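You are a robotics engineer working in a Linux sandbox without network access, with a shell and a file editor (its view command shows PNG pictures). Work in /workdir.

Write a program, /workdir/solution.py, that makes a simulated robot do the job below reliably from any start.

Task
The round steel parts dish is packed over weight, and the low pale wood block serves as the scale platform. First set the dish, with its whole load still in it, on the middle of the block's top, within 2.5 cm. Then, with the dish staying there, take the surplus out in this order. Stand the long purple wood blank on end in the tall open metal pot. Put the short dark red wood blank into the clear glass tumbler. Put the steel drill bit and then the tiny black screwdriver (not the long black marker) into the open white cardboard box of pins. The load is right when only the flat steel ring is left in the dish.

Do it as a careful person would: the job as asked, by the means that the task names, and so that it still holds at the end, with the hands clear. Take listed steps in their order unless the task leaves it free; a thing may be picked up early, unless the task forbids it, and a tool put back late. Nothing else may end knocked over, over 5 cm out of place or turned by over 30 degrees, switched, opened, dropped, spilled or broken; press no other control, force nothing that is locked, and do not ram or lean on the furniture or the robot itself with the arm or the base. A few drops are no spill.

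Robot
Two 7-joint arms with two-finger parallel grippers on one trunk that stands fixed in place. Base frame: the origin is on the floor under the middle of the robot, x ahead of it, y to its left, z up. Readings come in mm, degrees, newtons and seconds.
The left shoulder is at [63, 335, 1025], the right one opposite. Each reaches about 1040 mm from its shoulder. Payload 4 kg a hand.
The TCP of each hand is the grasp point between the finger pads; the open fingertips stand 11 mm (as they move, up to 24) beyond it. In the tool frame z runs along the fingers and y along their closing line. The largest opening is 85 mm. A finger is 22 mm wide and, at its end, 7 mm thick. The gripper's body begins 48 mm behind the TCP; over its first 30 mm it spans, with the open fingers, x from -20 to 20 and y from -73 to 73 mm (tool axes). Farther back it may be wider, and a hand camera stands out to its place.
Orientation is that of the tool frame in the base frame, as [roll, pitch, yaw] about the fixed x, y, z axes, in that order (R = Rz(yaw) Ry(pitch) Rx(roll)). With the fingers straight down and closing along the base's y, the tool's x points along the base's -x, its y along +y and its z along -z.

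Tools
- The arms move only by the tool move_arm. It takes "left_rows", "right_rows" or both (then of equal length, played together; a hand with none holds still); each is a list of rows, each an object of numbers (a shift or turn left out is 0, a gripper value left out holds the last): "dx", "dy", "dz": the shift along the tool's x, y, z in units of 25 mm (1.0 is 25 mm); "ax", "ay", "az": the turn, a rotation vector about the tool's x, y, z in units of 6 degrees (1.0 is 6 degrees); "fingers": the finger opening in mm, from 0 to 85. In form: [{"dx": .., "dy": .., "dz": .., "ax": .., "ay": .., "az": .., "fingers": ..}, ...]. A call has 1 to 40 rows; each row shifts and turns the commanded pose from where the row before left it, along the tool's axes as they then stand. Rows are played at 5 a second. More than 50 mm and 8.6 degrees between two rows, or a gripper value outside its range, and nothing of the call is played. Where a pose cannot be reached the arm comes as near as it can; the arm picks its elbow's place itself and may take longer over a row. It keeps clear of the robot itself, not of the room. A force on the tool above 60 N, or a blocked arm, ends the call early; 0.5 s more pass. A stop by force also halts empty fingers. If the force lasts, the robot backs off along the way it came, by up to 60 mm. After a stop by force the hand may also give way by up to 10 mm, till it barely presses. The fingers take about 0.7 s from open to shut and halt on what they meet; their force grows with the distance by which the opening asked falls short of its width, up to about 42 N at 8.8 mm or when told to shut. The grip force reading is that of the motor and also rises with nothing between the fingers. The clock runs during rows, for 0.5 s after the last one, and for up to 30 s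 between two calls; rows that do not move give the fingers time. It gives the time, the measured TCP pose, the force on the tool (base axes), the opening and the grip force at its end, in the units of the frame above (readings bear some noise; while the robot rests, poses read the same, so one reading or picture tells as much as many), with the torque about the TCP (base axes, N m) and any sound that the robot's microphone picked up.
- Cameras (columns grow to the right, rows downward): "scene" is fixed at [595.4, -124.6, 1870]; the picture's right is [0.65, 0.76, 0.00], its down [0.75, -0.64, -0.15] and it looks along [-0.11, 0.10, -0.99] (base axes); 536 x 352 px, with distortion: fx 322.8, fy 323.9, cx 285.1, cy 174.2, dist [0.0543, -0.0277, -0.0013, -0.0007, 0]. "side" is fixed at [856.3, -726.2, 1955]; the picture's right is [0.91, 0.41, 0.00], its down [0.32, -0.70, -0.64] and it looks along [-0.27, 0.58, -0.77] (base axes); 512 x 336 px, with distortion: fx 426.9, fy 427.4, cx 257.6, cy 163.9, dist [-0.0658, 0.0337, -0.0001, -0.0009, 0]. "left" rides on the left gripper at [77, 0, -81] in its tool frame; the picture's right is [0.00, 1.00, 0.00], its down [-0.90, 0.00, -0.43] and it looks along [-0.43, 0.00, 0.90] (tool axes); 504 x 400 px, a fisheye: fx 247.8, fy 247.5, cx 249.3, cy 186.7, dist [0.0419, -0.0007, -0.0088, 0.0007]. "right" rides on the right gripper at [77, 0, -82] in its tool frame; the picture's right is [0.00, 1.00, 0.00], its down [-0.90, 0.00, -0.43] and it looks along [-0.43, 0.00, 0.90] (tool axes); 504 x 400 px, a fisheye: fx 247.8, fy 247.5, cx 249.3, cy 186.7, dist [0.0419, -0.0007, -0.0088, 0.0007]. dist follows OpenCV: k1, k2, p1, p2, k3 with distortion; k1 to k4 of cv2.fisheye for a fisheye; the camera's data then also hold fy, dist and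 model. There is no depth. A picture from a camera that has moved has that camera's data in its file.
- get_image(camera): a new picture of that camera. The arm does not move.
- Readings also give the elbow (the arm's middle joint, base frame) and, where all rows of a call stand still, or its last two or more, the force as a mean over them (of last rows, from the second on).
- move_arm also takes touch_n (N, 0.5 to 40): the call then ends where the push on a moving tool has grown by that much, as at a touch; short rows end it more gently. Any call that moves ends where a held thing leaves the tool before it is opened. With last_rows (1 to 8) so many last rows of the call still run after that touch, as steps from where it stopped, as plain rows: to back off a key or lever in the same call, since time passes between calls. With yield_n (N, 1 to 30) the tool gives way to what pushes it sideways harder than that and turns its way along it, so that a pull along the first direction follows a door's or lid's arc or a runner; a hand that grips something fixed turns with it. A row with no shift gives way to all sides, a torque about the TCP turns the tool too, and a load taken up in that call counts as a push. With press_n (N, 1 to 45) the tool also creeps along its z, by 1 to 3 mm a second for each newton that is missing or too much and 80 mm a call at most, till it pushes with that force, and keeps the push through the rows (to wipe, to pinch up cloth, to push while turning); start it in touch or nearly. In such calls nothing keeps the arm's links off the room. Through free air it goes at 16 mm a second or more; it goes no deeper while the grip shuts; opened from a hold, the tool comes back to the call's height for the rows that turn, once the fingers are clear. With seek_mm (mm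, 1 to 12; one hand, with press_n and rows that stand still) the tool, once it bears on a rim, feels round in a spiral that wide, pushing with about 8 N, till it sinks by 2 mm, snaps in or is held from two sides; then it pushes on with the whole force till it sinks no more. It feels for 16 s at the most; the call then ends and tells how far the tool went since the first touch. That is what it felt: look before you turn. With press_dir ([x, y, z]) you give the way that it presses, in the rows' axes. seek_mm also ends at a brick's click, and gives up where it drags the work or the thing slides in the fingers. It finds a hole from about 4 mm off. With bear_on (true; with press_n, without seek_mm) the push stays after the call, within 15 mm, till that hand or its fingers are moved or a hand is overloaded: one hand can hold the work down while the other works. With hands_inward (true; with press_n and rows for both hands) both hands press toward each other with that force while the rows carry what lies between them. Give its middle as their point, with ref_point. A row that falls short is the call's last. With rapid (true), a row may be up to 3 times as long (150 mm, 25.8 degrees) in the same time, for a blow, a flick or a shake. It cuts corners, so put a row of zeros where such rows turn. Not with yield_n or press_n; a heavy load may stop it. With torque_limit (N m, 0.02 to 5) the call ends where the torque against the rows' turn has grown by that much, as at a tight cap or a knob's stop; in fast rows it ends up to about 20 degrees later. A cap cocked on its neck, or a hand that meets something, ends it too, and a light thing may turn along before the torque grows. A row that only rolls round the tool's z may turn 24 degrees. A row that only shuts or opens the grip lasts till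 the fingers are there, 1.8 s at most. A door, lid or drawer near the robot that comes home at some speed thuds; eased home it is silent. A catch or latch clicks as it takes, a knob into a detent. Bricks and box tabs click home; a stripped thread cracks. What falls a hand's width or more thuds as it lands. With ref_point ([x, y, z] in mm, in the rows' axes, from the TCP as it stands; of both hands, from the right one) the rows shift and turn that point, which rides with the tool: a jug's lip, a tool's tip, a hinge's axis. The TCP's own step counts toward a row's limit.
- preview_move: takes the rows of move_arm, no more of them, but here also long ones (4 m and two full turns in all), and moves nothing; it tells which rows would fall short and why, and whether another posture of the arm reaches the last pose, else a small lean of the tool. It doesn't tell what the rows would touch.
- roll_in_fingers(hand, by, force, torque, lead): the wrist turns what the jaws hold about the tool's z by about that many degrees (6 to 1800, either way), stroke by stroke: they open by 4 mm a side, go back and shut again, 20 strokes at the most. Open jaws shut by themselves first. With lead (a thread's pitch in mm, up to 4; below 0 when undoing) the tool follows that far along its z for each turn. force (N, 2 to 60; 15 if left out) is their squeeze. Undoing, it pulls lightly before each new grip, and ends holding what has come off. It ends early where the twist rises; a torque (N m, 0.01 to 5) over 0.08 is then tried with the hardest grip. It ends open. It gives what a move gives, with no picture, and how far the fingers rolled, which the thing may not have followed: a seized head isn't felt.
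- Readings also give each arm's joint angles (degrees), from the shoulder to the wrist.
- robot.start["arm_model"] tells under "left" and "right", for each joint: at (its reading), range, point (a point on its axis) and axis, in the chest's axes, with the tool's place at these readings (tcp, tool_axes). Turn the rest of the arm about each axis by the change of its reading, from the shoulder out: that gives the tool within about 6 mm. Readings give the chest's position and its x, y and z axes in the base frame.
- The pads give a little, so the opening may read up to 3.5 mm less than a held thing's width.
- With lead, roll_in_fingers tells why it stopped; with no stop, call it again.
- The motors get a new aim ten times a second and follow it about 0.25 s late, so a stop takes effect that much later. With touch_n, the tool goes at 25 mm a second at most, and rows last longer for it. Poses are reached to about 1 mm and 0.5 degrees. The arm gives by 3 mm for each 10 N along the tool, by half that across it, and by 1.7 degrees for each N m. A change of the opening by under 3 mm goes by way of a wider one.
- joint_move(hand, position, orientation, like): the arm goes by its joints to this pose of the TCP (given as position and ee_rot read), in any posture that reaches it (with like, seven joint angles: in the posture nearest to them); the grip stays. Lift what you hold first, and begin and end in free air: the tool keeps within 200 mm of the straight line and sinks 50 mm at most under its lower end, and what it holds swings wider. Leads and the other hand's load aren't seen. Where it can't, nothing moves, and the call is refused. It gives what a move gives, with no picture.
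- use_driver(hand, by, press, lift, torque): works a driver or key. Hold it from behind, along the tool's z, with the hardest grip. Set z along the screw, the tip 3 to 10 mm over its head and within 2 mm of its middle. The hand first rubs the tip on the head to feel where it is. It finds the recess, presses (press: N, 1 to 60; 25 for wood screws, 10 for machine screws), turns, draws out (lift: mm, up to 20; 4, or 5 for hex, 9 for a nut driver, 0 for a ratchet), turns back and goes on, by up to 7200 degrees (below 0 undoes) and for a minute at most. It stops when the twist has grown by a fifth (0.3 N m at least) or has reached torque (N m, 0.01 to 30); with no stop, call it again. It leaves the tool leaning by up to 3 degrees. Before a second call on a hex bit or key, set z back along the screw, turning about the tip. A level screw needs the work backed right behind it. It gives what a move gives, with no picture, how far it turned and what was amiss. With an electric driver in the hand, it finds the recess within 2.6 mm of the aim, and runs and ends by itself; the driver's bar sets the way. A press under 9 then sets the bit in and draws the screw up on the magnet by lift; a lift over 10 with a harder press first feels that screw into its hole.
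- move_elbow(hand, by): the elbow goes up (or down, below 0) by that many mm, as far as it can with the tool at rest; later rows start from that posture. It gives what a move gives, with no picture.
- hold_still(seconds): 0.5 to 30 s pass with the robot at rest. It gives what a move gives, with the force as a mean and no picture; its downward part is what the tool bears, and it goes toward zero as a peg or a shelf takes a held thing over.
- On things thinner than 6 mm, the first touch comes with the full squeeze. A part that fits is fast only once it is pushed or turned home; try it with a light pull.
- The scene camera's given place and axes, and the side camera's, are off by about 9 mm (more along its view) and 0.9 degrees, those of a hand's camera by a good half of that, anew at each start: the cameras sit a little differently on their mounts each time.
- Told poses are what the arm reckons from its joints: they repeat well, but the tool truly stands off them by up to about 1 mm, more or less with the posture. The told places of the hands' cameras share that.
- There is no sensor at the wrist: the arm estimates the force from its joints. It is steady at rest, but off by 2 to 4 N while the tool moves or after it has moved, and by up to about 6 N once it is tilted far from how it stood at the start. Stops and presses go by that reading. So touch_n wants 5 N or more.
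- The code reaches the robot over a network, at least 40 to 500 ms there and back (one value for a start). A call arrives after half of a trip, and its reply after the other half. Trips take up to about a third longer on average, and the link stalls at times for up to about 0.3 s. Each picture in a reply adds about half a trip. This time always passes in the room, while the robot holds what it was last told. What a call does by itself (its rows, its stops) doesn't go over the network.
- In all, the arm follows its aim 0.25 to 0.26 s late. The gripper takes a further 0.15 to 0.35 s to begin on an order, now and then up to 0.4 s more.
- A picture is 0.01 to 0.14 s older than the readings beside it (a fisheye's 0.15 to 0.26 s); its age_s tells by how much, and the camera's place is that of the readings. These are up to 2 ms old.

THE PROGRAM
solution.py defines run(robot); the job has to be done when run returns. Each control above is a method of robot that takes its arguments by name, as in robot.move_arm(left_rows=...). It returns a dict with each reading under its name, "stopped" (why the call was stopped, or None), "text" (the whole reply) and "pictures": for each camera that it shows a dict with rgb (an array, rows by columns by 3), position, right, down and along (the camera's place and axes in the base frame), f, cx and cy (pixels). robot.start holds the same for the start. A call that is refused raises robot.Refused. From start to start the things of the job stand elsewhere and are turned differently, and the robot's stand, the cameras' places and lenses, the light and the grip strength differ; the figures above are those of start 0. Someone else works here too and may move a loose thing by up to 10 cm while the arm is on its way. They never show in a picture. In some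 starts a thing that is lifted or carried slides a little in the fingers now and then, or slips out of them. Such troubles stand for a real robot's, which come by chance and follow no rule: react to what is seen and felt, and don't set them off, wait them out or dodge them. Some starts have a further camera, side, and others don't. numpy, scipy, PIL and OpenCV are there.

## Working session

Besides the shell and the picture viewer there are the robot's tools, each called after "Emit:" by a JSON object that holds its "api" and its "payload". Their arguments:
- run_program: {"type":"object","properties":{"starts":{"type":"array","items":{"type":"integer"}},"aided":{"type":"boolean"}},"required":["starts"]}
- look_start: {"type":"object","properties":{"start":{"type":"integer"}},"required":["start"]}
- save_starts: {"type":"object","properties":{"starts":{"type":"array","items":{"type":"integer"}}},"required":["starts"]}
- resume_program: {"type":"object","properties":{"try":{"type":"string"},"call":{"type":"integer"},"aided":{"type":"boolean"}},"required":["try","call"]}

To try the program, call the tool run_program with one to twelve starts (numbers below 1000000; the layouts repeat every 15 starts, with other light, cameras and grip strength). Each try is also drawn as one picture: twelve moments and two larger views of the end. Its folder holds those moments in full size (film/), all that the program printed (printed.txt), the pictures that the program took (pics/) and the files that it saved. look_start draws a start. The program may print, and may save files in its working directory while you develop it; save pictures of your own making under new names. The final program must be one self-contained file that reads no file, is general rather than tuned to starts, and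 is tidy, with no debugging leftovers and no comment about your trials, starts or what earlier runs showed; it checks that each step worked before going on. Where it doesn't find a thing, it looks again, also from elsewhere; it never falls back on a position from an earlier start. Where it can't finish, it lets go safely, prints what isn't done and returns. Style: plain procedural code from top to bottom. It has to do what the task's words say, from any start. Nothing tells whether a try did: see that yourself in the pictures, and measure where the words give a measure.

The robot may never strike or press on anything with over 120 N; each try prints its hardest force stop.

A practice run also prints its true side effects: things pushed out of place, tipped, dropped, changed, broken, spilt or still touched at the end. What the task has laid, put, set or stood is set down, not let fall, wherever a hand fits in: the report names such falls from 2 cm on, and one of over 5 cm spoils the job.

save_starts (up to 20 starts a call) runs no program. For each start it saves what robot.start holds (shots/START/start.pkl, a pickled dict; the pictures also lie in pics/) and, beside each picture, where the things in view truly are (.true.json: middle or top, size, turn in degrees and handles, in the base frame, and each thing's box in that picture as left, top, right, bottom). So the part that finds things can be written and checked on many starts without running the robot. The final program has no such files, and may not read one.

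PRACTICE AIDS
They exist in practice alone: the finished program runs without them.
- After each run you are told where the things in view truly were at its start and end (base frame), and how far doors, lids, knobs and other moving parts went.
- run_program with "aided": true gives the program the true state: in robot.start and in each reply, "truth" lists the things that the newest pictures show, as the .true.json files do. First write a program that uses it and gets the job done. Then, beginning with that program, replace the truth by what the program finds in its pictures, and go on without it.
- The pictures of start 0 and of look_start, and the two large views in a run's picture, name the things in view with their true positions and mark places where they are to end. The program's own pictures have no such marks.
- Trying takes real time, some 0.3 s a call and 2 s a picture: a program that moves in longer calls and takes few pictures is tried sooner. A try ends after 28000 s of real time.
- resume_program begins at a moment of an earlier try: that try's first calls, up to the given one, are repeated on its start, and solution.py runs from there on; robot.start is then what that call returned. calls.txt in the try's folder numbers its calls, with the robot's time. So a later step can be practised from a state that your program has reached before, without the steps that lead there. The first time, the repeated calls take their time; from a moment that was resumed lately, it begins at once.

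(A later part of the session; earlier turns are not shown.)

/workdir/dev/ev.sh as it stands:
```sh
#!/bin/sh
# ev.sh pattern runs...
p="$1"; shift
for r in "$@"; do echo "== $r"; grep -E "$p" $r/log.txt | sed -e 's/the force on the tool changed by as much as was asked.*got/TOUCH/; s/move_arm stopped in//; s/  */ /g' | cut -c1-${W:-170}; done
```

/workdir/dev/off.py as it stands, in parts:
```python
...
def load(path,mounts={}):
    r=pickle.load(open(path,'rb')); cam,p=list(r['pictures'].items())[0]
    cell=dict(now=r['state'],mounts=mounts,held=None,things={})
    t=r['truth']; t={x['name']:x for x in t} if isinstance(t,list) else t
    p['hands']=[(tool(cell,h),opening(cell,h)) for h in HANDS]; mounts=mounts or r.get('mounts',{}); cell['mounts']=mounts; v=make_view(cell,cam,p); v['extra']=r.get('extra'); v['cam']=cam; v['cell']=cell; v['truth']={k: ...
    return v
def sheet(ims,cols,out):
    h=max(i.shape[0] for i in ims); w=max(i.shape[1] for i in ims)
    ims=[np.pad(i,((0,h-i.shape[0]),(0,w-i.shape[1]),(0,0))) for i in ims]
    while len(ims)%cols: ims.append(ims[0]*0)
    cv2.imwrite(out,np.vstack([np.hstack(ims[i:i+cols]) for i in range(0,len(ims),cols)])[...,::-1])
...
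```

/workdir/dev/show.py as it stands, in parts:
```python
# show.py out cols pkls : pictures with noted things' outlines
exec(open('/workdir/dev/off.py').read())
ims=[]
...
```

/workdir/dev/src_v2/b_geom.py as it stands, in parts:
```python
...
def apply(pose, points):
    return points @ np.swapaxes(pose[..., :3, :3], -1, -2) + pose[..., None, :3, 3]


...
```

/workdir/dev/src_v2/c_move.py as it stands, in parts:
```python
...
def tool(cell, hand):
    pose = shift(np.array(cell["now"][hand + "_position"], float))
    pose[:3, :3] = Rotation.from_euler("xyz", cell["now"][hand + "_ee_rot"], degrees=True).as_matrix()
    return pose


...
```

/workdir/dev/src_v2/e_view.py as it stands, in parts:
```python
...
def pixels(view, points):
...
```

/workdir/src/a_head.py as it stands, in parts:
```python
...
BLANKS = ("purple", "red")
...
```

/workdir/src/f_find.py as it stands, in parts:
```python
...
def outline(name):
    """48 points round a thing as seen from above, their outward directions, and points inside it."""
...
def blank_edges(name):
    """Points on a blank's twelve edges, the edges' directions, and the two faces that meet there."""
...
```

Emit:
{"api": "run_program", "payload": {"starts": [50,51,52,53,54,55,56,57,58,59,60,61]}}

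```text
start 50: the program ran to its end; ended at 295 s after 200 calls; force stops 0; side effects: none; picture: runs/011_start50/film.png
truly, at the start (base frame, mm): steel parts dish middle [612.0, 120.0, 921.0], turned -90.0 degrees; low wood block middle [491.0, -180.0, 922.0], turned 89.0 degrees; purple wood blank middle [612.0, 119.0, 936.0], turned -90.0 degrees; tin pot middle [896.0, 82.0, 950.0], turned -166.0 degrees; red hardwood blank middle [642.0, 127.0, 924.0], turned -91.0 degrees; tumbler middle [677.0, -228.0, 946.0], turned 2.0 degrees; 20 mm Forstner bit middle [606.0, 98.0, 922.0], turned -109.0 degrees; box of panel pins middle [549.0, -59.0, 926.0], turned 67.0 degrees; mini screwdriver middle [612.0, 157.0, 918.0], turned -87.0 degrees; opener plate middle [612.0, 120.0, 915.0], turned -91.0 degrees; wax tin lid middle [582.0, 350.0, 931.0], turned -90.0 degrees; wax tin middle [582.0, 350.0, 916.0], turned -90.0 degrees
truly, at the end (base frame, mm): steel parts dish middle [493.0, -179.0, 966.0], turned -93.0 degrees; low wood block middle [492.0, -180.0, 922.0], turned 89.0 degrees; purple wood blank middle [899.0, 85.0, 967.0], turned 42.0 degrees; tin pot middle [896.0, 82.0, 950.0], turned -166.0 degrees; red hardwood blank middle [676.0, -229.0, 922.0], turned 2.0 degrees; tumbler middle [677.0, -228.0, 946.0], turned 2.0 degrees; 20 mm Forstner bit middle [548.0, -54.0, 911.0], turned -9.0 degrees; box of panel pins middle [549.0, -59.0, 926.0], turned 67.0 degrees; mini screwdriver middle [524.0, -46.0, 908.0], turned -23.0 degrees; black marker cap middle [532.0, -474.0, 907.0], turned -167.0 degrees; black marker middle [546.0, -532.0, 906.0], turned -167.0 degrees; wax tin lid middle [582.0, 350.0, 931.0], turned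 -90.0 degrees; cotton rag middle [595.0, 558.0, 901.0], its own corners [[482.0, 647.0, 901.0], [504.0, 451.0, 901.0], [701.0, 472.0, 901.0], [680.0, 668.0, 901.0]], 100% lying open; wax tin middle [582.0, 350.0, 916.0], turned -90.0 degrees; opener plate middle [493.0, -179.0, 960.0], turned -93.0 degrees
truly, parts that move: top tool unit drawer slides from 0 (shut) to 475 (open) mm: 0 at the start, 0 to 0 on the way, 0 at the end
Done: only the ring is left in the dish on the block.

start 51: the program ran to its end; ended at 279 s after 189 calls; force stops 0; side effects: none; picture: runs/011_start51/film.png
truly, at the start (base frame, mm): steel parts dish middle [662.0, 170.0, 921.0], turned -90.0 degrees; low wood block middle [551.0, -130.0, 922.0], turned 126.0 degrees; purple wood blank middle [662.0, 169.0, 936.0], turned -90.0 degrees; tin pot middle [845.0, -130.0, 950.0], turned 117.0 degrees; red hardwood blank middle [692.0, 177.0, 924.0], turned -91.0 degrees; tumbler middle [518.0, -318.0, 946.0], turned -161.0 degrees; 20 mm Forstner bit middle [656.0, 148.0, 922.0], turned -109.0 degrees; box of panel pins middle [629.0, 33.0, 926.0], turned 10.0 degrees; mini screwdriver middle [662.0, 207.0, 918.0], turned -87.0 degrees; opener plate middle [662.0, 170.0, 915.0], turned -91.0 degrees
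truly, at the end (base frame, mm): steel parts dish middle [549.0, -131.0, 966.0], turned -86.0 degrees; low wood block middle [551.0, -130.0, 922.0], turned 126.0 degrees; purple wood blank middle [846.0, -130.0, 967.0], turned -17.0 degrees; tin pot middle [845.0, -130.0, 950.0], turned 117.0 degrees; red hardwood blank middle [517.0, -316.0, 922.0], turned -4.0 degrees; tumbler middle [518.0, -318.0, 946.0], turned -161.0 degrees; 20 mm Forstner bit middle [632.0, 34.0, 911.0], turned -66.0 degrees; box of panel pins middle [629.0, 33.0, 926.0], turned 10.0 degrees; mini screwdriver middle [633.0, 41.0, 917.0], turned -63.0 degrees; black marker middle [596.0, -483.0, 906.0], turned -167.0 degrees; black marker cap middle [582.0, -424.0, 907.0], turned -167.0 degrees; wax tin lid middle [632.0, 400.0, 931.0], turned -90.0 degrees; wax tin middle [632.0, 400.0, 916.0], turned -90.0 degrees; cotton rag middle [645.0, 608.0, 901.0], its own corners [[532.0, 697.0, 901.0], [554.0, 501.0, 901.0], [751.0, 522.0, 901.0], [730.0, 718.0, 901.0]], 100% lying open
truly, parts that move: right finish cupboard door turns from 0 (shut) to 108 (open) degrees: 0 at the start, 0 to 0 on the way, 0 at the end; top tool unit drawer slides from 0 (shut) to 475 (open) mm: 0 at the start, 0 to 0 on the way, 0 at the end
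Done: only the ring is left in the dish on the block.

start 52: the program ran to its end; ended at 316 s after 191 calls; force stops 0; side effects: none; picture: runs/011_start52/film.png
truly, at the start (base frame, mm): steel parts dish middle [662.0, 170.0, 921.0], turned -90.0 degrees; low wood block middle [526.0, -83.0, 922.0], turned 115.0 degrees; purple wood blank middle [662.0, 169.0, 936.0], turned -90.0 degrees; tin pot middle [914.0, -12.0, 950.0], turned 90.0 degrees; red hardwood blank middle [692.0, 177.0, 924.0], turned -91.0 degrees; tumbler middle [699.0, -202.0, 946.0], turned 159.0 degrees; 20 mm Forstner bit middle [656.0, 148.0, 922.0], turned -109.0 degrees; box of panel pins middle [633.0, -8.0, 926.0], turned 92.0 degrees; mini screwdriver middle [662.0, 207.0, 918.0], turned -87.0 degrees
truly, at the end (base frame, mm): steel parts dish middle [526.0, -82.0, 966.0], turned -87.0 degrees; low wood block middle [526.0, -83.0, 922.0], turned 114.0 degrees; purple wood blank middle [913.0, -11.0, 967.0], turned 124.0 degrees; tin pot middle [914.0, -12.0, 950.0], turned 90.0 degrees; red hardwood blank middle [698.0, -203.0, 922.0], turned 1.0 degrees; tumbler middle [699.0, -202.0, 946.0], turned 159.0 degrees; 20 mm Forstner bit middle [632.0, -13.0, 911.0], turned -164.0 degrees; box of panel pins middle [633.0, -8.0, 926.0], turned 92.0 degrees; mini screwdriver middle [631.0, -9.0, 922.0], turned -176.0 degrees; black marker middle [596.0, -482.0, 906.0], turned -167.0 degrees; black marker cap middle [582.0, -424.0, 907.0], turned -167.0 degrees; wax tin lid middle [632.0, 400.0, 931.0], turned -90.0 degrees; wax tin middle [632.0, 400.0, 916.0], turned -90.0 degrees; cotton rag middle [645.0, 608.0, 901.0], its own corners [[532.0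, 697.0, 901.0], [554.0, 501.0, 901.0], [751.0, 522.0, 901.0], [729.0, 718.0, 901.0]], 100% lying open
truly, parts that move: top tool unit drawer slides from 0 (shut) to 475 (open) mm: 0 at the start, 0 to 0 on the way, 0 at the end
Done: only the ring is left in the dish on the block.

start 53: the program ran to its end; ended at 292 s after 193 calls; force stops 0; side effects: none; picture: runs/011_start53/film.png
truly, at the start (base frame, mm): steel parts dish middle [662.0, 170.0, 921.0], turned -90.0 degrees; low wood block middle [566.0, -111.0, 922.0], turned -107.0 degrees; purple wood blank middle [662.0, 169.0, 936.0], turned -90.0 degrees; tin pot middle [908.0, 221.0, 950.0], turned -105.0 degrees; red hardwood blank middle [692.0, 177.0, 924.0], turned -91.0 degrees; tumbler middle [699.0, -124.0, 946.0], turned 21.0 degrees; 20 mm Forstner bit middle [656.0, 148.0, 922.0], turned -109.0 degrees; box of panel pins middle [570.0, 25.0, 926.0], turned 167.0 degrees; mini screwdriver middle [662.0, 207.0, 918.0], turned -87.0 degrees; opener plate middle [662.0, 170.0, 915.0], turned -91.0 degrees
truly, at the end (base frame, mm): steel parts dish middle [563.0, -108.0, 966.0], turned -86.0 degrees; low wood block middle [566.0, -111.0, 922.0], turned -107.0 degrees; purple wood blank middle [908.0, 219.0, 967.0], turned 40.0 degrees; tin pot middle [908.0, 221.0, 950.0], turned -105.0 degrees; red hardwood blank middle [698.0, -124.0, 922.0], turned 22.0 degrees; tumbler middle [699.0, -124.0, 946.0], turned 21.0 degrees; 20 mm Forstner bit middle [665.0, 21.0, 911.0], turned -90.0 degrees; box of panel pins middle [659.0, 23.0, 926.0], turned 167.0 degrees; mini screwdriver middle [653.0, -5.0, 908.0], turned 77.0 degrees; black marker middle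 [596.0, -482.0, 906.0], turned -167.0 degrees; black marker cap middle [582.0, -424.0, 907.0], turned -167.0 degrees; wax tin lid middle [632.0, 400.0, 931.0], turned -90.0 degrees; wax tin middle [632.0, 400.0, 916.0], turned -90.0 degrees; cotton rag middle [645.0, 608.0, 901.0], its own corners [[532.0, 697.0, 901.0], [554.0, 501.0, 901.0], [751.0, 522.0, 901.0], [729.0, 718.0, 901.0]], 100% lying open
truly, parts that move: right finish cupboard door turns from 0 (shut) to 108 (open) degrees: 0 at the start, 0 to 0 on the way, 0 at the end; top tool unit drawer slides from 0 (shut) to 475 (open) mm: 0 at the start, 0 to 0 on the way, 0 at the end
Done: only the ring is left in the dish on the block.

start 54: the program ran to its end; ended at 389 s after 298 calls; force stops 0; side effects: none; picture: runs/011_start54/film.png
truly, at the start (base frame, mm): steel parts dish middle [662.0, 170.0, 921.0], turned -90.0 degrees; low wood block middle [692.0, -94.0, 922.0], turned 69.0 degrees; purple wood blank middle [662.0, 169.0, 936.0], turned -90.0 degrees; tin pot middle [821.0, 21.0, 950.0], turned -17.0 degrees; red hardwood blank middle [692.0, 177.0, 924.0], turned -91.0 degrees; tumbler middle [692.0, -444.0, 946.0], turned -17.0 degrees; 20 mm Forstner bit middle [656.0, 148.0, 922.0], turned -109.0 degrees; box of panel pins middle [539.0, 13.0, 926.0], turned 131.0 degrees; mini screwdriver middle [662.0, 207.0, 918.0], turned -87.0 degrees
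truly, at the end (base frame, mm): steel parts dish middle [765.0, -130.0, 935.0], turned -72.0 degrees; low wood block middle [683.0, -88.0, 922.0], turned 66.0 degrees; purple wood blank middle [824.0, 22.0, 967.0], turned 28.0 degrees; tin pot middle [821.0, 21.0, 950.0], turned -17.0 degrees; red hardwood blank middle [700.0, -445.0, 941.0], turned 3.0 degrees; tumbler middle [692.0, -444.0, 946.0], turned -17.0 degrees; 20 mm Forstner bit middle [781.0, -323.0, 908.0], turned -175.0 degrees; box of panel pins middle [550.0, 27.0, 926.0], turned 129.0 degrees; mini screwdriver middle [794.0, -157.0, 919.0], turned -42.0 degrees; black marker middle [596.0, -483.0, 906.0], turned -167.0 degrees; black marker cap middle [582.0, -424.0, 907.0], turned -167.0 degrees; wax tin lid middle [632.0, 400.0, 931.0], turned -90.0 degrees; wax tin middle [632.0, 400.0, 916.0], turned -90.0 degrees; cotton rag middle [645.0, 608.0, 901.0], its own corners [[532.0, 697.0, 901.0], [554.0, 501.0, 901.0], [751.0, 522.0, 901.0], [730.0, 718.0, 901.0]], 100% lying open
Not done: bit to box; screwdriver to box

start 55: the program ran to its end; ended at 328 s after 189 calls; force stops 0; side effects: none; picture: runs/011_start55/film.png
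truly, at the start (base frame, mm): steel parts dish middle [662.0, 170.0, 921.0], turned -90.0 degrees; low wood block middle [681.0, -183.0, 922.0], turned -96.0 degrees; purple wood blank middle [662.0, 169.0, 936.0], turned -90.0 degrees; tin pot middle [778.0, -89.0, 950.0], turned 93.0 degrees; red hardwood blank middle [692.0, 177.0, 924.0], turned -91.0 degrees; tumbler middle [702.0, -363.0, 946.0], turned 147.0 degrees; 20 mm Forstner bit middle [656.0, 148.0, 922.0], turned -109.0 degrees; box of panel pins middle [547.0, 7.0, 926.0], turned 155.0 degrees; mini screwdriver middle [662.0, 207.0, 918.0], turned -87.0 degrees; opener plate middle [662.0, 170.0, 915.0], turned -91.0 degrees
truly, at the end (base frame, mm): steel parts dish middle [679.0, -186.0, 966.0], turned -86.0 degrees; low wood block middle [681.0, -183.0, 922.0], turned -96.0 degrees; purple wood blank middle [778.0, -89.0, 967.0], turned -2.0 degrees; tin pot middle [778.0, -89.0, 950.0], turned 93.0 degrees; red hardwood blank middle [701.0, -362.0, 922.0], turned -6.0 degrees; tumbler middle [702.0, -363.0, 946.0], turned 146.0 degrees; 20 mm Forstner bit middle [540.0, -7.0, 911.0], turned -104.0 degrees; box of panel pins middle [547.0, 7.0, 926.0], turned 155.0 degrees; mini screwdriver middle [546.0, 8.0, 908.0], turned -114.0 degrees; black marker middle [596.0, -483.0, 906.0], turned -167.0 degrees; black marker cap middle [582.0, -424.0, 907.0], turned -167.0 degrees; wax tin lid middle [632.0, 400.0, 931.0], turned -90.0 degrees; wax tin middle [632.0, 400.0, 916.0], turned -90.0 degrees; cotton rag middle [645.0, 608.0, 901.0], its own corners [[532.0, 697.0, 901.0], [554.0, 501.0, 901.0], [751.0, 522.0, 901.0], [730.0, 718.0, 901.0]], 100% lying open
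Done: only the ring is left in the dish on the block.

start 56: the program ran to its end; ended at 286 s after 189 calls; force stops 0; side effects: none; picture: runs/011_start56/film.png
truly, at the start (base frame, mm): steel parts dish middle [612.0, 170.0, 921.0], turned -90.0 degrees; low wood block middle [567.0, -301.0, 922.0], turned -51.0 degrees; purple wood blank middle [612.0, 169.0, 936.0], turned -90.0 degrees; tin pot middle [884.0, 30.0, 950.0], turned -35.0 degrees; red hardwood blank middle [642.0, 177.0, 924.0], turned -91.0 degrees; tumbler middle [687.0, -83.0, 946.0], turned 64.0 degrees; 20 mm Forstner bit middle [606.0, 148.0, 922.0], turned -109.0 degrees; box of panel pins middle [529.0, -149.0, 926.0], turned -129.0 degrees; mini screwdriver middle [612.0, 207.0, 918.0], turned -87.0 degrees; opener plate middle [612.0, 170.0, 915.0], turned -91.0 degrees; wax tin lid middle [582.0, 400.0, 931.0], turned -90.0 degrees; wax tin middle [582.0, 400.0, 916.0], turned -90.0 degrees; black marker cap middle [532.0, -424.0, 907.0], turned -167.0 degrees
truly, at the end (base frame, mm): steel parts dish middle [568.0, -302.0, 966.0], turned -93.0 degrees; low wood block middle [567.0, -301.0, 922.0], turned -51.0 degrees; purple wood blank middle [884.0, 31.0, 967.0], turned 99.0 degrees; tin pot middle [884.0, 30.0, 950.0], turned -35.0 degrees; red hardwood blank middle [693.0, -78.0, 941.0], turned 32.0 degrees; tumbler middle [687.0, -83.0, 946.0], turned 64.0 degrees; 20 mm Forstner bit middle [532.0, -147.0, 911.0], turned -26.0 degrees; box of panel pins middle [529.0, -149.0, 926.0], turned -129.0 degrees; mini screwdriver middle [531.0, -148.0, 922.0], turned -38.0 degrees; black marker middle [546.0, -482.0, 906.0], turned -167.0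 degrees; black marker cap middle [532.0, -424.0, 907.0], turned -167.0 degrees; wax tin lid middle [582.0, 400.0, 931.0], turned -90.0 degrees; wax tin middle [582.0, 400.0, 916.0], turned -90.0 degrees; opener plate middle [568.0, -302.0, 960.0], turned -94.0 degrees; cotton rag middle [595.0, 608.0, 901.0], its own corners [[482.0, 697.0, 901.0], [504.0, 501.0, 901.0], [701.0, 522.0, 901.0], [679.0, 718.0, 901.0]], 100% lying open
truly, parts that move: right finish cupboard door turns from 0 (shut) to 108 (open) degrees: 0 at the start, 0 to 0 on the way, 0 at the end; top tool unit drawer slides from 0 (shut) to 475 (open) mm: 0 at the start, 0 to 0 on the way, 0 at the end
Done: only the ring is left in the dish on the block.

start 57: the program ran to its end; ended at 282 s after 189 calls; force stops 0; side effects: none; picture: runs/011_start57/film.png
truly, at the start (base frame, mm): steel parts dish middle [612.0, 120.0, 921.0], turned -90.0 degrees; low wood block middle [468.0, -333.0, 922.0], turned -36.0 degrees; purple wood blank middle [612.0, 119.0, 936.0], turned -90.0 degrees; tin pot middle [684.0, -171.0, 950.0], turned 34.0 degrees; red hardwood blank middle [642.0, 127.0, 924.0], turned -91.0 degrees; tumbler middle [556.0, -202.0, 946.0], turned -18.0 degrees; 20 mm Forstner bit middle [606.0, 98.0, 922.0], turned -109.0 degrees; box of panel pins middle [524.0, -80.0, 926.0], turned 153.0 degrees; mini screwdriver middle [612.0, 157.0, 918.0], turned -87.0 degrees; opener plate middle [612.0, 120.0, 915.0], turned -91.0 degrees; wax tin lid middle [582.0, 350.0, 931.0], turned -90.0 degrees; wax tin middle [582.0, 350.0, 916.0], turned -90.0 degrees
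truly, at the end (base frame, mm): steel parts dish middle [469.0, -335.0, 966.0], turned -91.0 degrees; low wood block middle [468.0, -333.0, 922.0], turned -36.0 degrees; purple wood blank middle [684.0, -173.0, 967.0], turned -79.0 degrees; tin pot middle [684.0, -171.0, 950.0], turned 34.0 degrees; red hardwood blank middle [556.0, -204.0, 922.0], turned 28.0 degrees; tumbler middle [556.0, -202.0, 946.0], turned -18.0 degrees; 20 mm Forstner bit middle [528.0, -83.0, 911.0], turned -105.0 degrees; box of panel pins middle [524.0, -80.0, 926.0], turned 153.0 degrees; mini screwdriver middle [510.0, -105.0, 908.0], turned -118.0 degrees; opener plate middle [468.0, -335.0, 960.0], turned -92.0 degrees; black marker cap middle [532.0, -474.0, 907.0], turned -167.0 degrees; black marker middle [546.0, -532.0, 906.0], turned -167.0 degrees; wax tin lid middle [582.0, 350.0, 931.0], turned -90.0 degrees; cotton rag middle [595.0, 558.0, 901.0], its own corners [[482.0, 647.0, 901.0], [504.0, 451.0, 901.0], [701.0, 472.0, 901.0], [679.0, 668.0, 901.0]], 100% lying open; wax tin middle [582.0, 350.0, 916.0], turned -90.0 degrees
truly, parts that move: top tool unit drawer slides from 0 (shut) to 475 (open) mm: 0 at the start, 0 to 0 on the way, 0 at the end
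Done: only the ring is left in the dish on the block.

start 58: the program ran to its end; ended at 356 s after 189 calls; force stops 0; side effects: none; picture: runs/011_start58/film.png
truly, at the start (base frame, mm): steel parts dish middle [712.0, 170.0, 921.0], turned -90.0 degrees; low wood block middle [608.0, -133.0, 922.0], turned -80.0 degrees; purple wood blank middle [712.0, 169.0, 936.0], turned -90.0 degrees; tin pot middle [864.0, 90.0, 950.0], turned 24.0 degrees; red hardwood blank middle [742.0, 177.0, 924.0], turned -91.0 degrees; tumbler middle [754.0, -420.0, 946.0], turned 151.0 degrees; 20 mm Forstner bit middle [706.0, 148.0, 922.0], turned -109.0 degrees; box of panel pins middle [771.0, -80.0, 926.0], turned 149.0 degrees; mini screwdriver middle [712.0, 207.0, 918.0], turned -87.0 degrees
truly, at the end (base frame, mm): steel parts dish middle [609.0, -135.0, 966.0], turned -86.0 degrees; low wood block middle [608.0, -133.0, 922.0], turned -80.0 degrees; purple wood blank middle [866.0, 88.0, 967.0], turned -76.0 degrees; tin pot middle [864.0, 90.0, 950.0], turned 24.0 degrees; red hardwood blank middle [763.0, -420.0, 941.0], turned -2.0 degrees; tumbler middle [754.0, -420.0, 946.0], turned 151.0 degrees; 20 mm Forstner bit middle [774.0, -87.0, 911.0], turned -109.0 degrees; box of panel pins middle [771.0, -80.0, 926.0], turned 149.0 degrees; mini screwdriver middle [786.0, -56.0, 908.0], turned -122.0 degrees; black marker cap middle [632.0, -424.0, 907.0], turned -167.0 degrees; black marker middle [646.0, -482.0, 906.0], turned -167.0 degrees; wax tin lid middle [682.0, 400.0, 931.0], turned -90.0 degrees; wax tin middle [682.0, 400.0, 916.0], turned -90.0 degrees; cotton rag middle [695.0, 608.0, 901.0], its own corners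 [[582.0, 697.0, 901.0], [604.0, 501.0, 901.0], [801.0, 522.0, 901.0], [779.0, 718.0, 901.0]], 100% lying open
truly, parts that move: top tool unit drawer slides from 0 (shut) to 475 (open) mm: 0 at the start, 0 to 0 on the way, 0 at the end
Done: only the ring is left in the dish on the block.

start 59: the program ran to its end; ended at 285 s after 189 calls; force stops 0; side effects: none; picture: runs/011_start59/film.png
truly, at the start (base frame, mm): steel parts dish middle [612.0, 170.0, 921.0], turned -90.0 degrees; low wood block middle [662.0, -244.0, 922.0], turned -100.0 degrees; purple wood blank middle [612.0, 169.0, 936.0], turned -90.0 degrees; tin pot middle [745.0, -4.0, 950.0], turned 106.0 degrees; red hardwood blank middle [642.0, 177.0, 924.0], turned -91.0 degrees; tumbler middle [480.0, -264.0, 946.0], turned -90.0 degrees; 20 mm Forstner bit middle [606.0, 148.0, 922.0], turned -109.0 degrees; box of panel pins middle [608.0, 7.0, 926.0], turned 133.0 degrees; mini screwdriver middle [612.0, 207.0, 918.0], turned -87.0 degrees; wax tin lid middle [582.0, 400.0, 931.0], turned -90.0 degrees; opener plate middle [612.0, 170.0, 915.0], turned -91.0 degrees; wax tin middle [582.0, 400.0, 916.0], turned -90.0 degrees
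truly, at the end (base frame, mm): steel parts dish middle [663.0, -243.0, 966.0], turned -96.0 degrees; low wood block middle [662.0, -244.0, 922.0], turned -100.0 degrees; purple wood blank middle [744.0, -2.0, 967.0], turned 118.0 degrees; tin pot middle [745.0, -4.0, 950.0], turned 106.0 degrees; red hardwood blank middle [479.0, -264.0, 922.0], turned 179.0 degrees; tumbler middle [480.0, -264.0, 946.0], turned -90.0 degrees; 20 mm Forstner bit middle [611.0, 2.0, 911.0], turned -125.0 degrees; box of panel pins middle [608.0, 7.0, 926.0], turned 133.0 degrees; mini screwdriver middle [586.0, -11.0, 908.0], turned -137.0 degrees; black marker middle [546.0, -482.0, 906.0], turned -167.0 degrees; black marker cap middle [532.0, -424.0, 907.0], turned -167.0 degrees; wax tin lid middle [582.0, 400.0, 931.0], turned -90.0 degrees; wax tin middle [582.0, 400.0, 916.0], turned -90.0 degrees; cotton rag middle [595.0, 608.0, 901.0], its own corners [[482.0, 697.0, 901.0], [504.0, 501.0, 901.0], [701.0, 522.0, 901.0], [679.0, 718.0, 901.0]], 100% lying open; opener plate middle [663.0, -243.0, 960.0], turned -96.0 degrees
truly, parts that move: right finish cupboard door turns from 0 (shut) to 108 (open) degrees: 0 at the start, 0 to 0 on the way, 0 at the end; top tool unit drawer slides from 0 (shut) to 475 (open) mm: 0 at the start, 0 to 0 on the way, 0 at the end
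Done: only the ring is left in the dish on the block.

start 60: the program ran to its end; ended at 310 s after 189 calls; force stops 0; side effects: none; picture: runs/011_start60/film.png
truly, at the start (base frame, mm): steel parts dish middle [662.0, 170.0, 921.0], turned -90.0 degrees; low wood block middle [526.0, -184.0, 922.0], turned 122.0 degrees; purple wood blank middle [662.0, 169.0, 936.0], turned -90.0 degrees; tin pot middle [666.0, -72.0, 950.0], turned 108.0 degrees; red hardwood blank middle [692.0, 177.0, 924.0], turned -91.0 degrees; tumbler middle [538.0, -325.0, 946.0], turned 100.0 degrees; 20 mm Forstner bit middle [656.0, 148.0, 922.0], turned -109.0 degrees; box of panel pins middle [508.0, 47.0, 926.0], turned -102.0 degrees; mini screwdriver middle [662.0, 207.0, 918.0], turned -87.0 degrees
truly, at the end (base frame, mm): steel parts dish middle [526.0, -183.0, 966.0], turned -88.0 degrees; low wood block middle [526.0, -184.0, 922.0], turned 122.0 degrees; purple wood blank middle [669.0, -75.0, 967.0], turned -41.0 degrees; tin pot middle [666.0, -72.0, 950.0], turned 108.0 degrees; red hardwood blank middle [541.0, -324.0, 937.0], turned 1.0 degrees; tumbler middle [538.0, -325.0, 946.0], turned 100.0 degrees; 20 mm Forstner bit middle [508.0, 49.0, 911.0], turned 0.0 degrees; box of panel pins middle [508.0, 47.0, 926.0], turned -102.0 degrees; mini screwdriver middle [535.0, 38.0, 908.0], turned -13.0 degrees; black marker middle [596.0, -483.0, 906.0], turned -167.0 degrees; black marker cap middle [582.0, -424.0, 907.0], turned -167.0 degrees; wax tin lid middle [632.0, 400.0, 931.0], turned -90.0 degrees; wax tin middle [632.0, 400.0, 916.0], turned -90.0 degrees; cotton rag middle [645.0, 608.0, 901.0], its own corners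 [[532.0, 697.0, 901.0], [554.0, 501.0, 901.0], [751.0, 522.0, 901.0], [730.0, 718.0, 901.0]], 100% lying open; opener plate middle [526.0, -183.0, 960.0], turned -89.0 degrees
truly, parts that move: top tool unit drawer slides from 0 (shut) to 475 (open) mm: 0 at the start, 0 to 0 on the way, 0 at the end
Done: only the ring is left in the dish on the block.

start 61: the program ran to its end; ended at 336 s after 213 calls; force stops 0; side effects: none; picture: runs/011_start61/film.png
truly, at the start (base frame, mm): steel parts dish middle [612.0, 170.0, 921.0], turned -90.0 degrees; low wood block middle [646.0, -51.0, 922.0], turned 99.0 degrees; purple wood blank middle [612.0, 169.0, 936.0], turned -90.0 degrees; tin pot middle [829.0, 223.0, 950.0], turned 80.0 degrees; red hardwood blank middle [642.0, 177.0, 924.0], turned -91.0 degrees; tumbler middle [583.0, -301.0, 946.0], turned -175.0 degrees; 20 mm Forstner bit middle [606.0, 148.0, 922.0], turned -109.0 degrees; box of panel pins middle [463.0, 202.0, 926.0], turned -77.0 degrees; mini screwdriver middle [612.0, 207.0, 918.0], turned -87.0 degrees; wax tin lid middle [582.0, 400.0, 931.0], turned -90.0 degrees; opener plate middle [612.0, 170.0, 915.0], turned -91.0 degrees; wax tin middle [582.0, 400.0, 916.0], turned -90.0 degrees
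truly, at the end (base frame, mm): steel parts dish middle [644.0, -51.0, 966.0], turned -86.0 degrees; low wood block middle [646.0, -51.0, 922.0], turned 99.0 degrees; purple wood blank middle [828.0, 224.0, 967.0], turned 41.0 degrees; tin pot middle [829.0, 223.0, 950.0], turned 80.0 degrees; red hardwood blank middle [582.0, -302.0, 922.0], turned 1.0 degrees; tumbler middle [583.0, -301.0, 946.0], turned -175.0 degrees; 20 mm Forstner bit middle [457.0, 197.0, 911.0], turned -163.0 degrees; box of panel pins middle [463.0, 202.0, 926.0], turned -77.0 degrees; mini screwdriver middle [490.0, 212.0, 908.0], turned -167.0 degrees; black marker middle [546.0, -482.0, 906.0], turned -167.0 degrees; wax tin lid middle [582.0, 400.0, 931.0], turned -90.0 degrees; black marker cap middle [532.0, -424.0, 907.0], turned -167.0 degrees; wax tin middle [582.0, 400.0, 916.0], turned -90.0 degrees; cotton rag middle [595.0, 608.0, 901.0], its own corners [[482.0, 697.0, 901.0], [504.0, 501.0, 901.0], [701.0, 522.0, 901.0], [680.0, 718.0, 901.0]], 100% lying open
Done: only the ring is left in the dish on the block.
```

```bash
cd /workdir && dev/ev.sh '!!|NONE|STOP.*left the|FAILED|False|swing|Trace|SOUND' runs/011_start{50,51,52,53,55,56,57,58,59,60,61}; W=150 dev/ev.sh '.' runs/011_start54 | awk '$1>150' | grep -v 'find_blank.*fit 0.00' | head -70
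```

```text
== runs/011_start50
== runs/011_start51
== runs/011_start52
== runs/011_start53
== runs/011_start55
== runs/011_start56
== runs/011_start57
== runs/011_start58
== runs/011_start59
== runs/011_start60
== runs/011_start61
== runs/011_start54
 154.5 c103 refit v21 dish at [693. -96. 966.] yaw 0 pitch 0 fit 0.40 by [-1.1 1.2 0. ] [0. 0. 0.]
 154.5 c103 refit v21 red at [723. -86. 970.] yaw 94 pitch 0 fit 0.56 by [-1.4 -0.5 -0. ] [ 0. -0. 0.2]
 158.0 c105 lower left 1.0 force [2. 0.3 5.5] w 30.3
 159.3 c106 set_fingers 0 -> 22.6
 161.5 c107 pick red right cost 11.4 w30 tilt 40>20 yaw None
 168.2 c111 refit v22 red at [ 617. -450. 1061.] yaw -179 pitch -62 fit 0.34 by [ 1.2 0.1 -0.5] [0. 2.7 0. ]
 168.2 c111 refit v22 red at [ 617. -450. 1060.] yaw -179 pitch -63 fit 0.37 by [ 1.1 0.3 -1.5] [0. 3.1 0. ]
 168.2 c111 find_outline v22 tumbler at [ 693. -445. 946.] yaw 0 pitch 0 fit 0.49
 172.1 c115 refit v23 red at [ 698. -444. 1043.] yaw -180 pitch -59 fit 0.35 by [-0.3 0. -0.1] [-0. -0.9 -0. ]
 172.1 c115 refit v23 red at [ 696. -444. 1042.] yaw -180 pitch -55 fit 0.34 by [-2. 0.1 -1. ] [-0. -4.9 -0. ]
 177.3 c117 lower left 1.5 force [-0.7 -0.7 1.3] w 22.6
 178.7 c118 set_fingers 28 -> 28.5
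 180.2 c119 put held None w 28.5
 184.2 c123 find_outline v24 tumbler at [ 693. -445. 946.] yaw 0 pitch 0 fit 0.36
 184.2 c123 colour_patch red 259
 184.2 c123 has_arrived red True true None tilt None goal None
 184.2 c123 do_step red True =========
 192.1 c131 find_outline v26 dish at [694. -98. 966.] yaw 0 pitch 0 fit 0.51
 192.1 c131 find_outline v26 bit at [ 690. -120. 966.] yaw -26 pitch 0 fit 0.23
 192.1 c131 find_outline v26 screwdriver at [690. -61. 964.] yaw 9 pitch 0 fit 0.27
 192.1 c131 find_outline v26 bit at [ 690. -120. 966.] yaw -26 pitch 0 fit 0.23
 192.1 c131 find_outline v26 screwdriver at [690. -61. 964.] yaw 9 pitch 0 fit 0.27
 199.7 c135 refit v27 dish at [693. -97. 966.] yaw 0 pitch 0 fit 0.48 by [-1.2 0.5 0. ] [0. 0. 0.]
 199.7 c135 refit v27 bit at [ 690. -120. 966.] yaw -27 pitch 0 fit 0.23 by [0.1 0.2 0. ] [ 0. 0. -1.]
 203.0 c137 lower left 0.3 force [-0.5 0.2 2.3] w 24.4
 204.6 c138 set_fingers 0 -> 9.6
 206.5 c139 pick bit right cost 2.6 w24 tilt 15>3 yaw None
 211.2 c143 refit v28 bit at [577. 60. 994.] yaw -50 pitch -12 fit 0.26 by [-1.1 0.9 -0.1] [-0. -0. 0.]
 211.2 c143 refit v28 bit at [577. 60. 995.] yaw -50 pitch -15 fit 0.30 by [-1.1 0.3 1.1] [ 0. 2.9 -0. ]
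 211.2 c143 find_outline v28 box at [538. 10. 926.] yaw 130 pitch 0 fit 0.23
 214.7 c147 refit v29 bit at [538. 10. 987.] yaw -50 pitch -10 fit 0.24 by [ 0.3 -0.2 -0.8] [-0. -2.3 0. ]
 214.7 c147 refit v29 bit at [542. 5. 989.] yaw -50 pitch -15 fit 0.29 by [ 4.8 -5.5 1.7] [ 0. 3.2 -0. ]
 218.6 c149 STOP row 11 (right hand): TOUCH [array([-0.2, -0.8, 2.4])]
 218.6 c149 lower left 24.6 force [-0.2 -0.8 2.4] w 9.6
 223.3 c154 refit v30 bit at [ 505. -70. 1042.] yaw -50 pitch -12 fit 0.18 by [ 0.7 -0.7 0.3] [ 0. 0.3 -0. ]
 223.3 c154 refit v30 bit at [ 504. -69. 1040.] yaw -50 pitch -13 fit 0.18 by [-0.6 0.6 -1.7] [ 0. 0.7 -0. ]
 223.3 c154 find_outline v30 box at [538. 10. 926.] yaw 132 pitch 0 fit 0.36
 227.2 c158 refit v31 bit at [537. 10. 987.] yaw -48 pitch -13 fit 0.21 by [ 0. 0. -0.4] [ 0. 1.1 -0. ]
 227.2 c158 refit v31 bit at [539. 7. 987.] yaw -48 pitch -9 fit 0.20 by [ 1.8 -2.7 -0.6] [-0. -3.3 0. ]
 231.1 c160 STOP row 12 (right hand): TOUCH [array([-1.5, 0.2, 1.4])]
 231.1 c160 lower left 24.7 force [-1.5 0.2 1.4] w 9.6
 235.5 c165 refit v32 bit at [545. 86. 991.] yaw -48 pitch -12 fit 0.13 by [ 0.4 -0.3 0.6] [ 0. 0.3 -0. ]
 235.5 c165 refit v32 bit at [545. 85. 992.] yaw -48 pitch -12 fit 0.14 by [ 0.8 -0.8 1.6] [ 0. 0. -0.]
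 235.5 c165 find_outline v32 box at [549. 25. 926.] yaw 129 pitch 0 fit 0.26
 239.2 c169 refit v33 bit at [548. 26. 987.] yaw -51 pitch -12 fit 0.19 by [-0.5 0.5 -0.5] [ 0. 0.3 -0. ]
 239.2 c169 refit v33 bit at [550. 22. 985.] yaw -51 pitch -13 fit 0.22 by [ 1.8 -3.4 -2.2] [ 0. 1. -0.]
 243.1 c171 STOP row 12 (right hand): TOUCH [array([-0.1, -0.8, 2. ])]
 243.1 c171 lower left 24.6 force [-0.1 -0.8 2. ] w 9.6
 247.7 c176 refit v34 bit at [ 479. 21. 1039.] yaw -51 pitch -12 fit 0.16 by [ 0.6 -0.6 -0.1] [-0. -0.6 0. ]
 247.7 c176 refit v34 bit at [ 478. 23. 1037.] yaw -51 pitch -13 fit 0.17 by [-0.3 0.9 -2.9] [ 0. 1.2 -0. ]
 247.7 c176 find_outline v34 box at [549. 26. 926.] yaw 129 pitch 0 fit 0.37
 251.5 c180 refit v35 bit at [550. 26. 987.] yaw -51 pitch -12 fit 0.16 by [-0.3 0.1 -0.5] [ 0. 0.7 -0. ]
 251.5 c180 refit v35 bit at [552. 24. 986.] yaw -51 pitch -11 fit 0.18 by [ 1.9 -2.2 -1.7] [-0. -1.1 0. ]
 255.4 c182 STOP row 12 (right hand): TOUCH [array([-1.5, 0.5, 0. ])]
 255.4 c182 lower left 24.4 force [-1.5 0.5 0. ] w 9.6
 256.6 c183 put held bit w 9.6
 262.6 c186 STOP row 9 (right hand): TOUCH [array([-2. , 0.5, 0.2])]
 262.6 c186 lower left 12.6 force [-2. 0.5 0.2] w 9.6
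 264.1 c187 set_fingers 17 -> 17.0
 265.9 c188 put_back !!
 271.1 c192 find_outline v36 box at [550. 25. 926.] yaw 129 pitch 0 fit 0.28
 271.1 c192 has_arrived bit False true None tilt None goal None
 278.4 c200 find_outline v38 dish at [ 704. -112. 966.] yaw 0 pitch 0 fit 0.04
 278.4 c200 find_outline v38 dish at [ 716. -108. 921.] yaw 0 pitch 0 fit 0.05
 278.4 c200 find_outline v38 dish at [ 757. -147. 966.] yaw 0 pitch 0 fit 0.10
 278.4 c200 find_outline v38 dish at [ 780. -131. 921.] yaw 0 pitch 0 fit 0.18
 278.4 c200 relocate dish False !!
 285.7 c208 find_outline v40 dish at [707. -93. 966.] yaw 0 pitch 0 fit 0.05
 285.7 c208 find_outline v40 dish at [ 714. -108. 921.] yaw 0 pitch 0 fit 0.05
```

View /workdir/runs/011_start54/film.png

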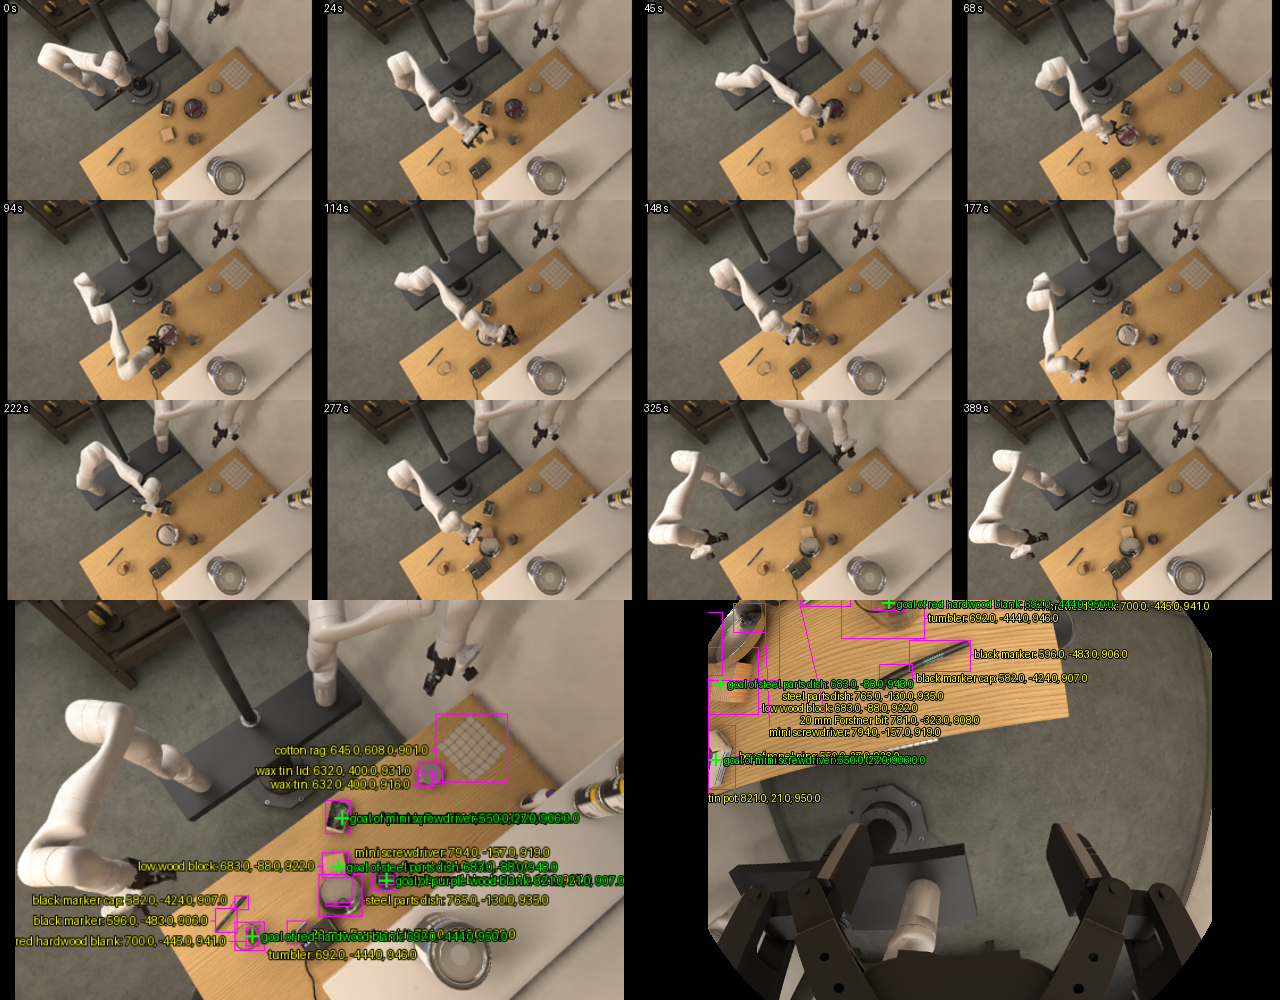

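```bash
cd /workdir && cat > dev/showz.py <<'EOF'
# showz.py out cols scale x0 y0 x1 y1 pkls : zoomed pictures with noted things' outlines
exec(open('/workdir/dev/off.py').read())
ims=[]; S=int(sys.argv[3]); x0,y0,x1,y1=map(int,sys.argv[4:8])
for f in sys.argv[8:]:
    v=load(f); X=v['extra']; im=cv2.resize(v['rgb'][y0:y1,x0:x1],None,fx=S,fy=S,interpolation=cv2.INTER_CUBIC); th=dict(X['things'])
    im=np.uint8(255*(im/255.)**0.75)
    for h,(n,hold) in X['held'].items(): th[n]=tool(v['cell'],h)@hold
    for n,P in th.items():
        pts=blank_edges(n)[0] if n in BLANKS else outline(n)[0]
        loc=apply(np.linalg.inv(v['pose'])@P,pts)
        for (a,b),l in zip(pixels(v,apply(P,pts)),loc):
            if l[2]>20: cv2.circle(im,(int((a-x0+.5)*S),int((b-y0+.5)*S)),1,(0,255,0),-1)
    cv2.putText(im,f[-11:-4],(5,15),0,.5,(255,255,0),1); ims.append(im)
sheet(ims,int(sys.argv[2]),sys.argv[1])
EOF
r=runs/011_start54; python3 dev/showz.py /tmp/a.png 4 2 170 90 330 400 $r/v27.pkl $r/v28.pkl $r/v29.pkl $r/v30.pkl $r/v31.pkl $r/v32.pkl $r/v33.pkl $r/v35.pkl
```

```text
(no output)
```

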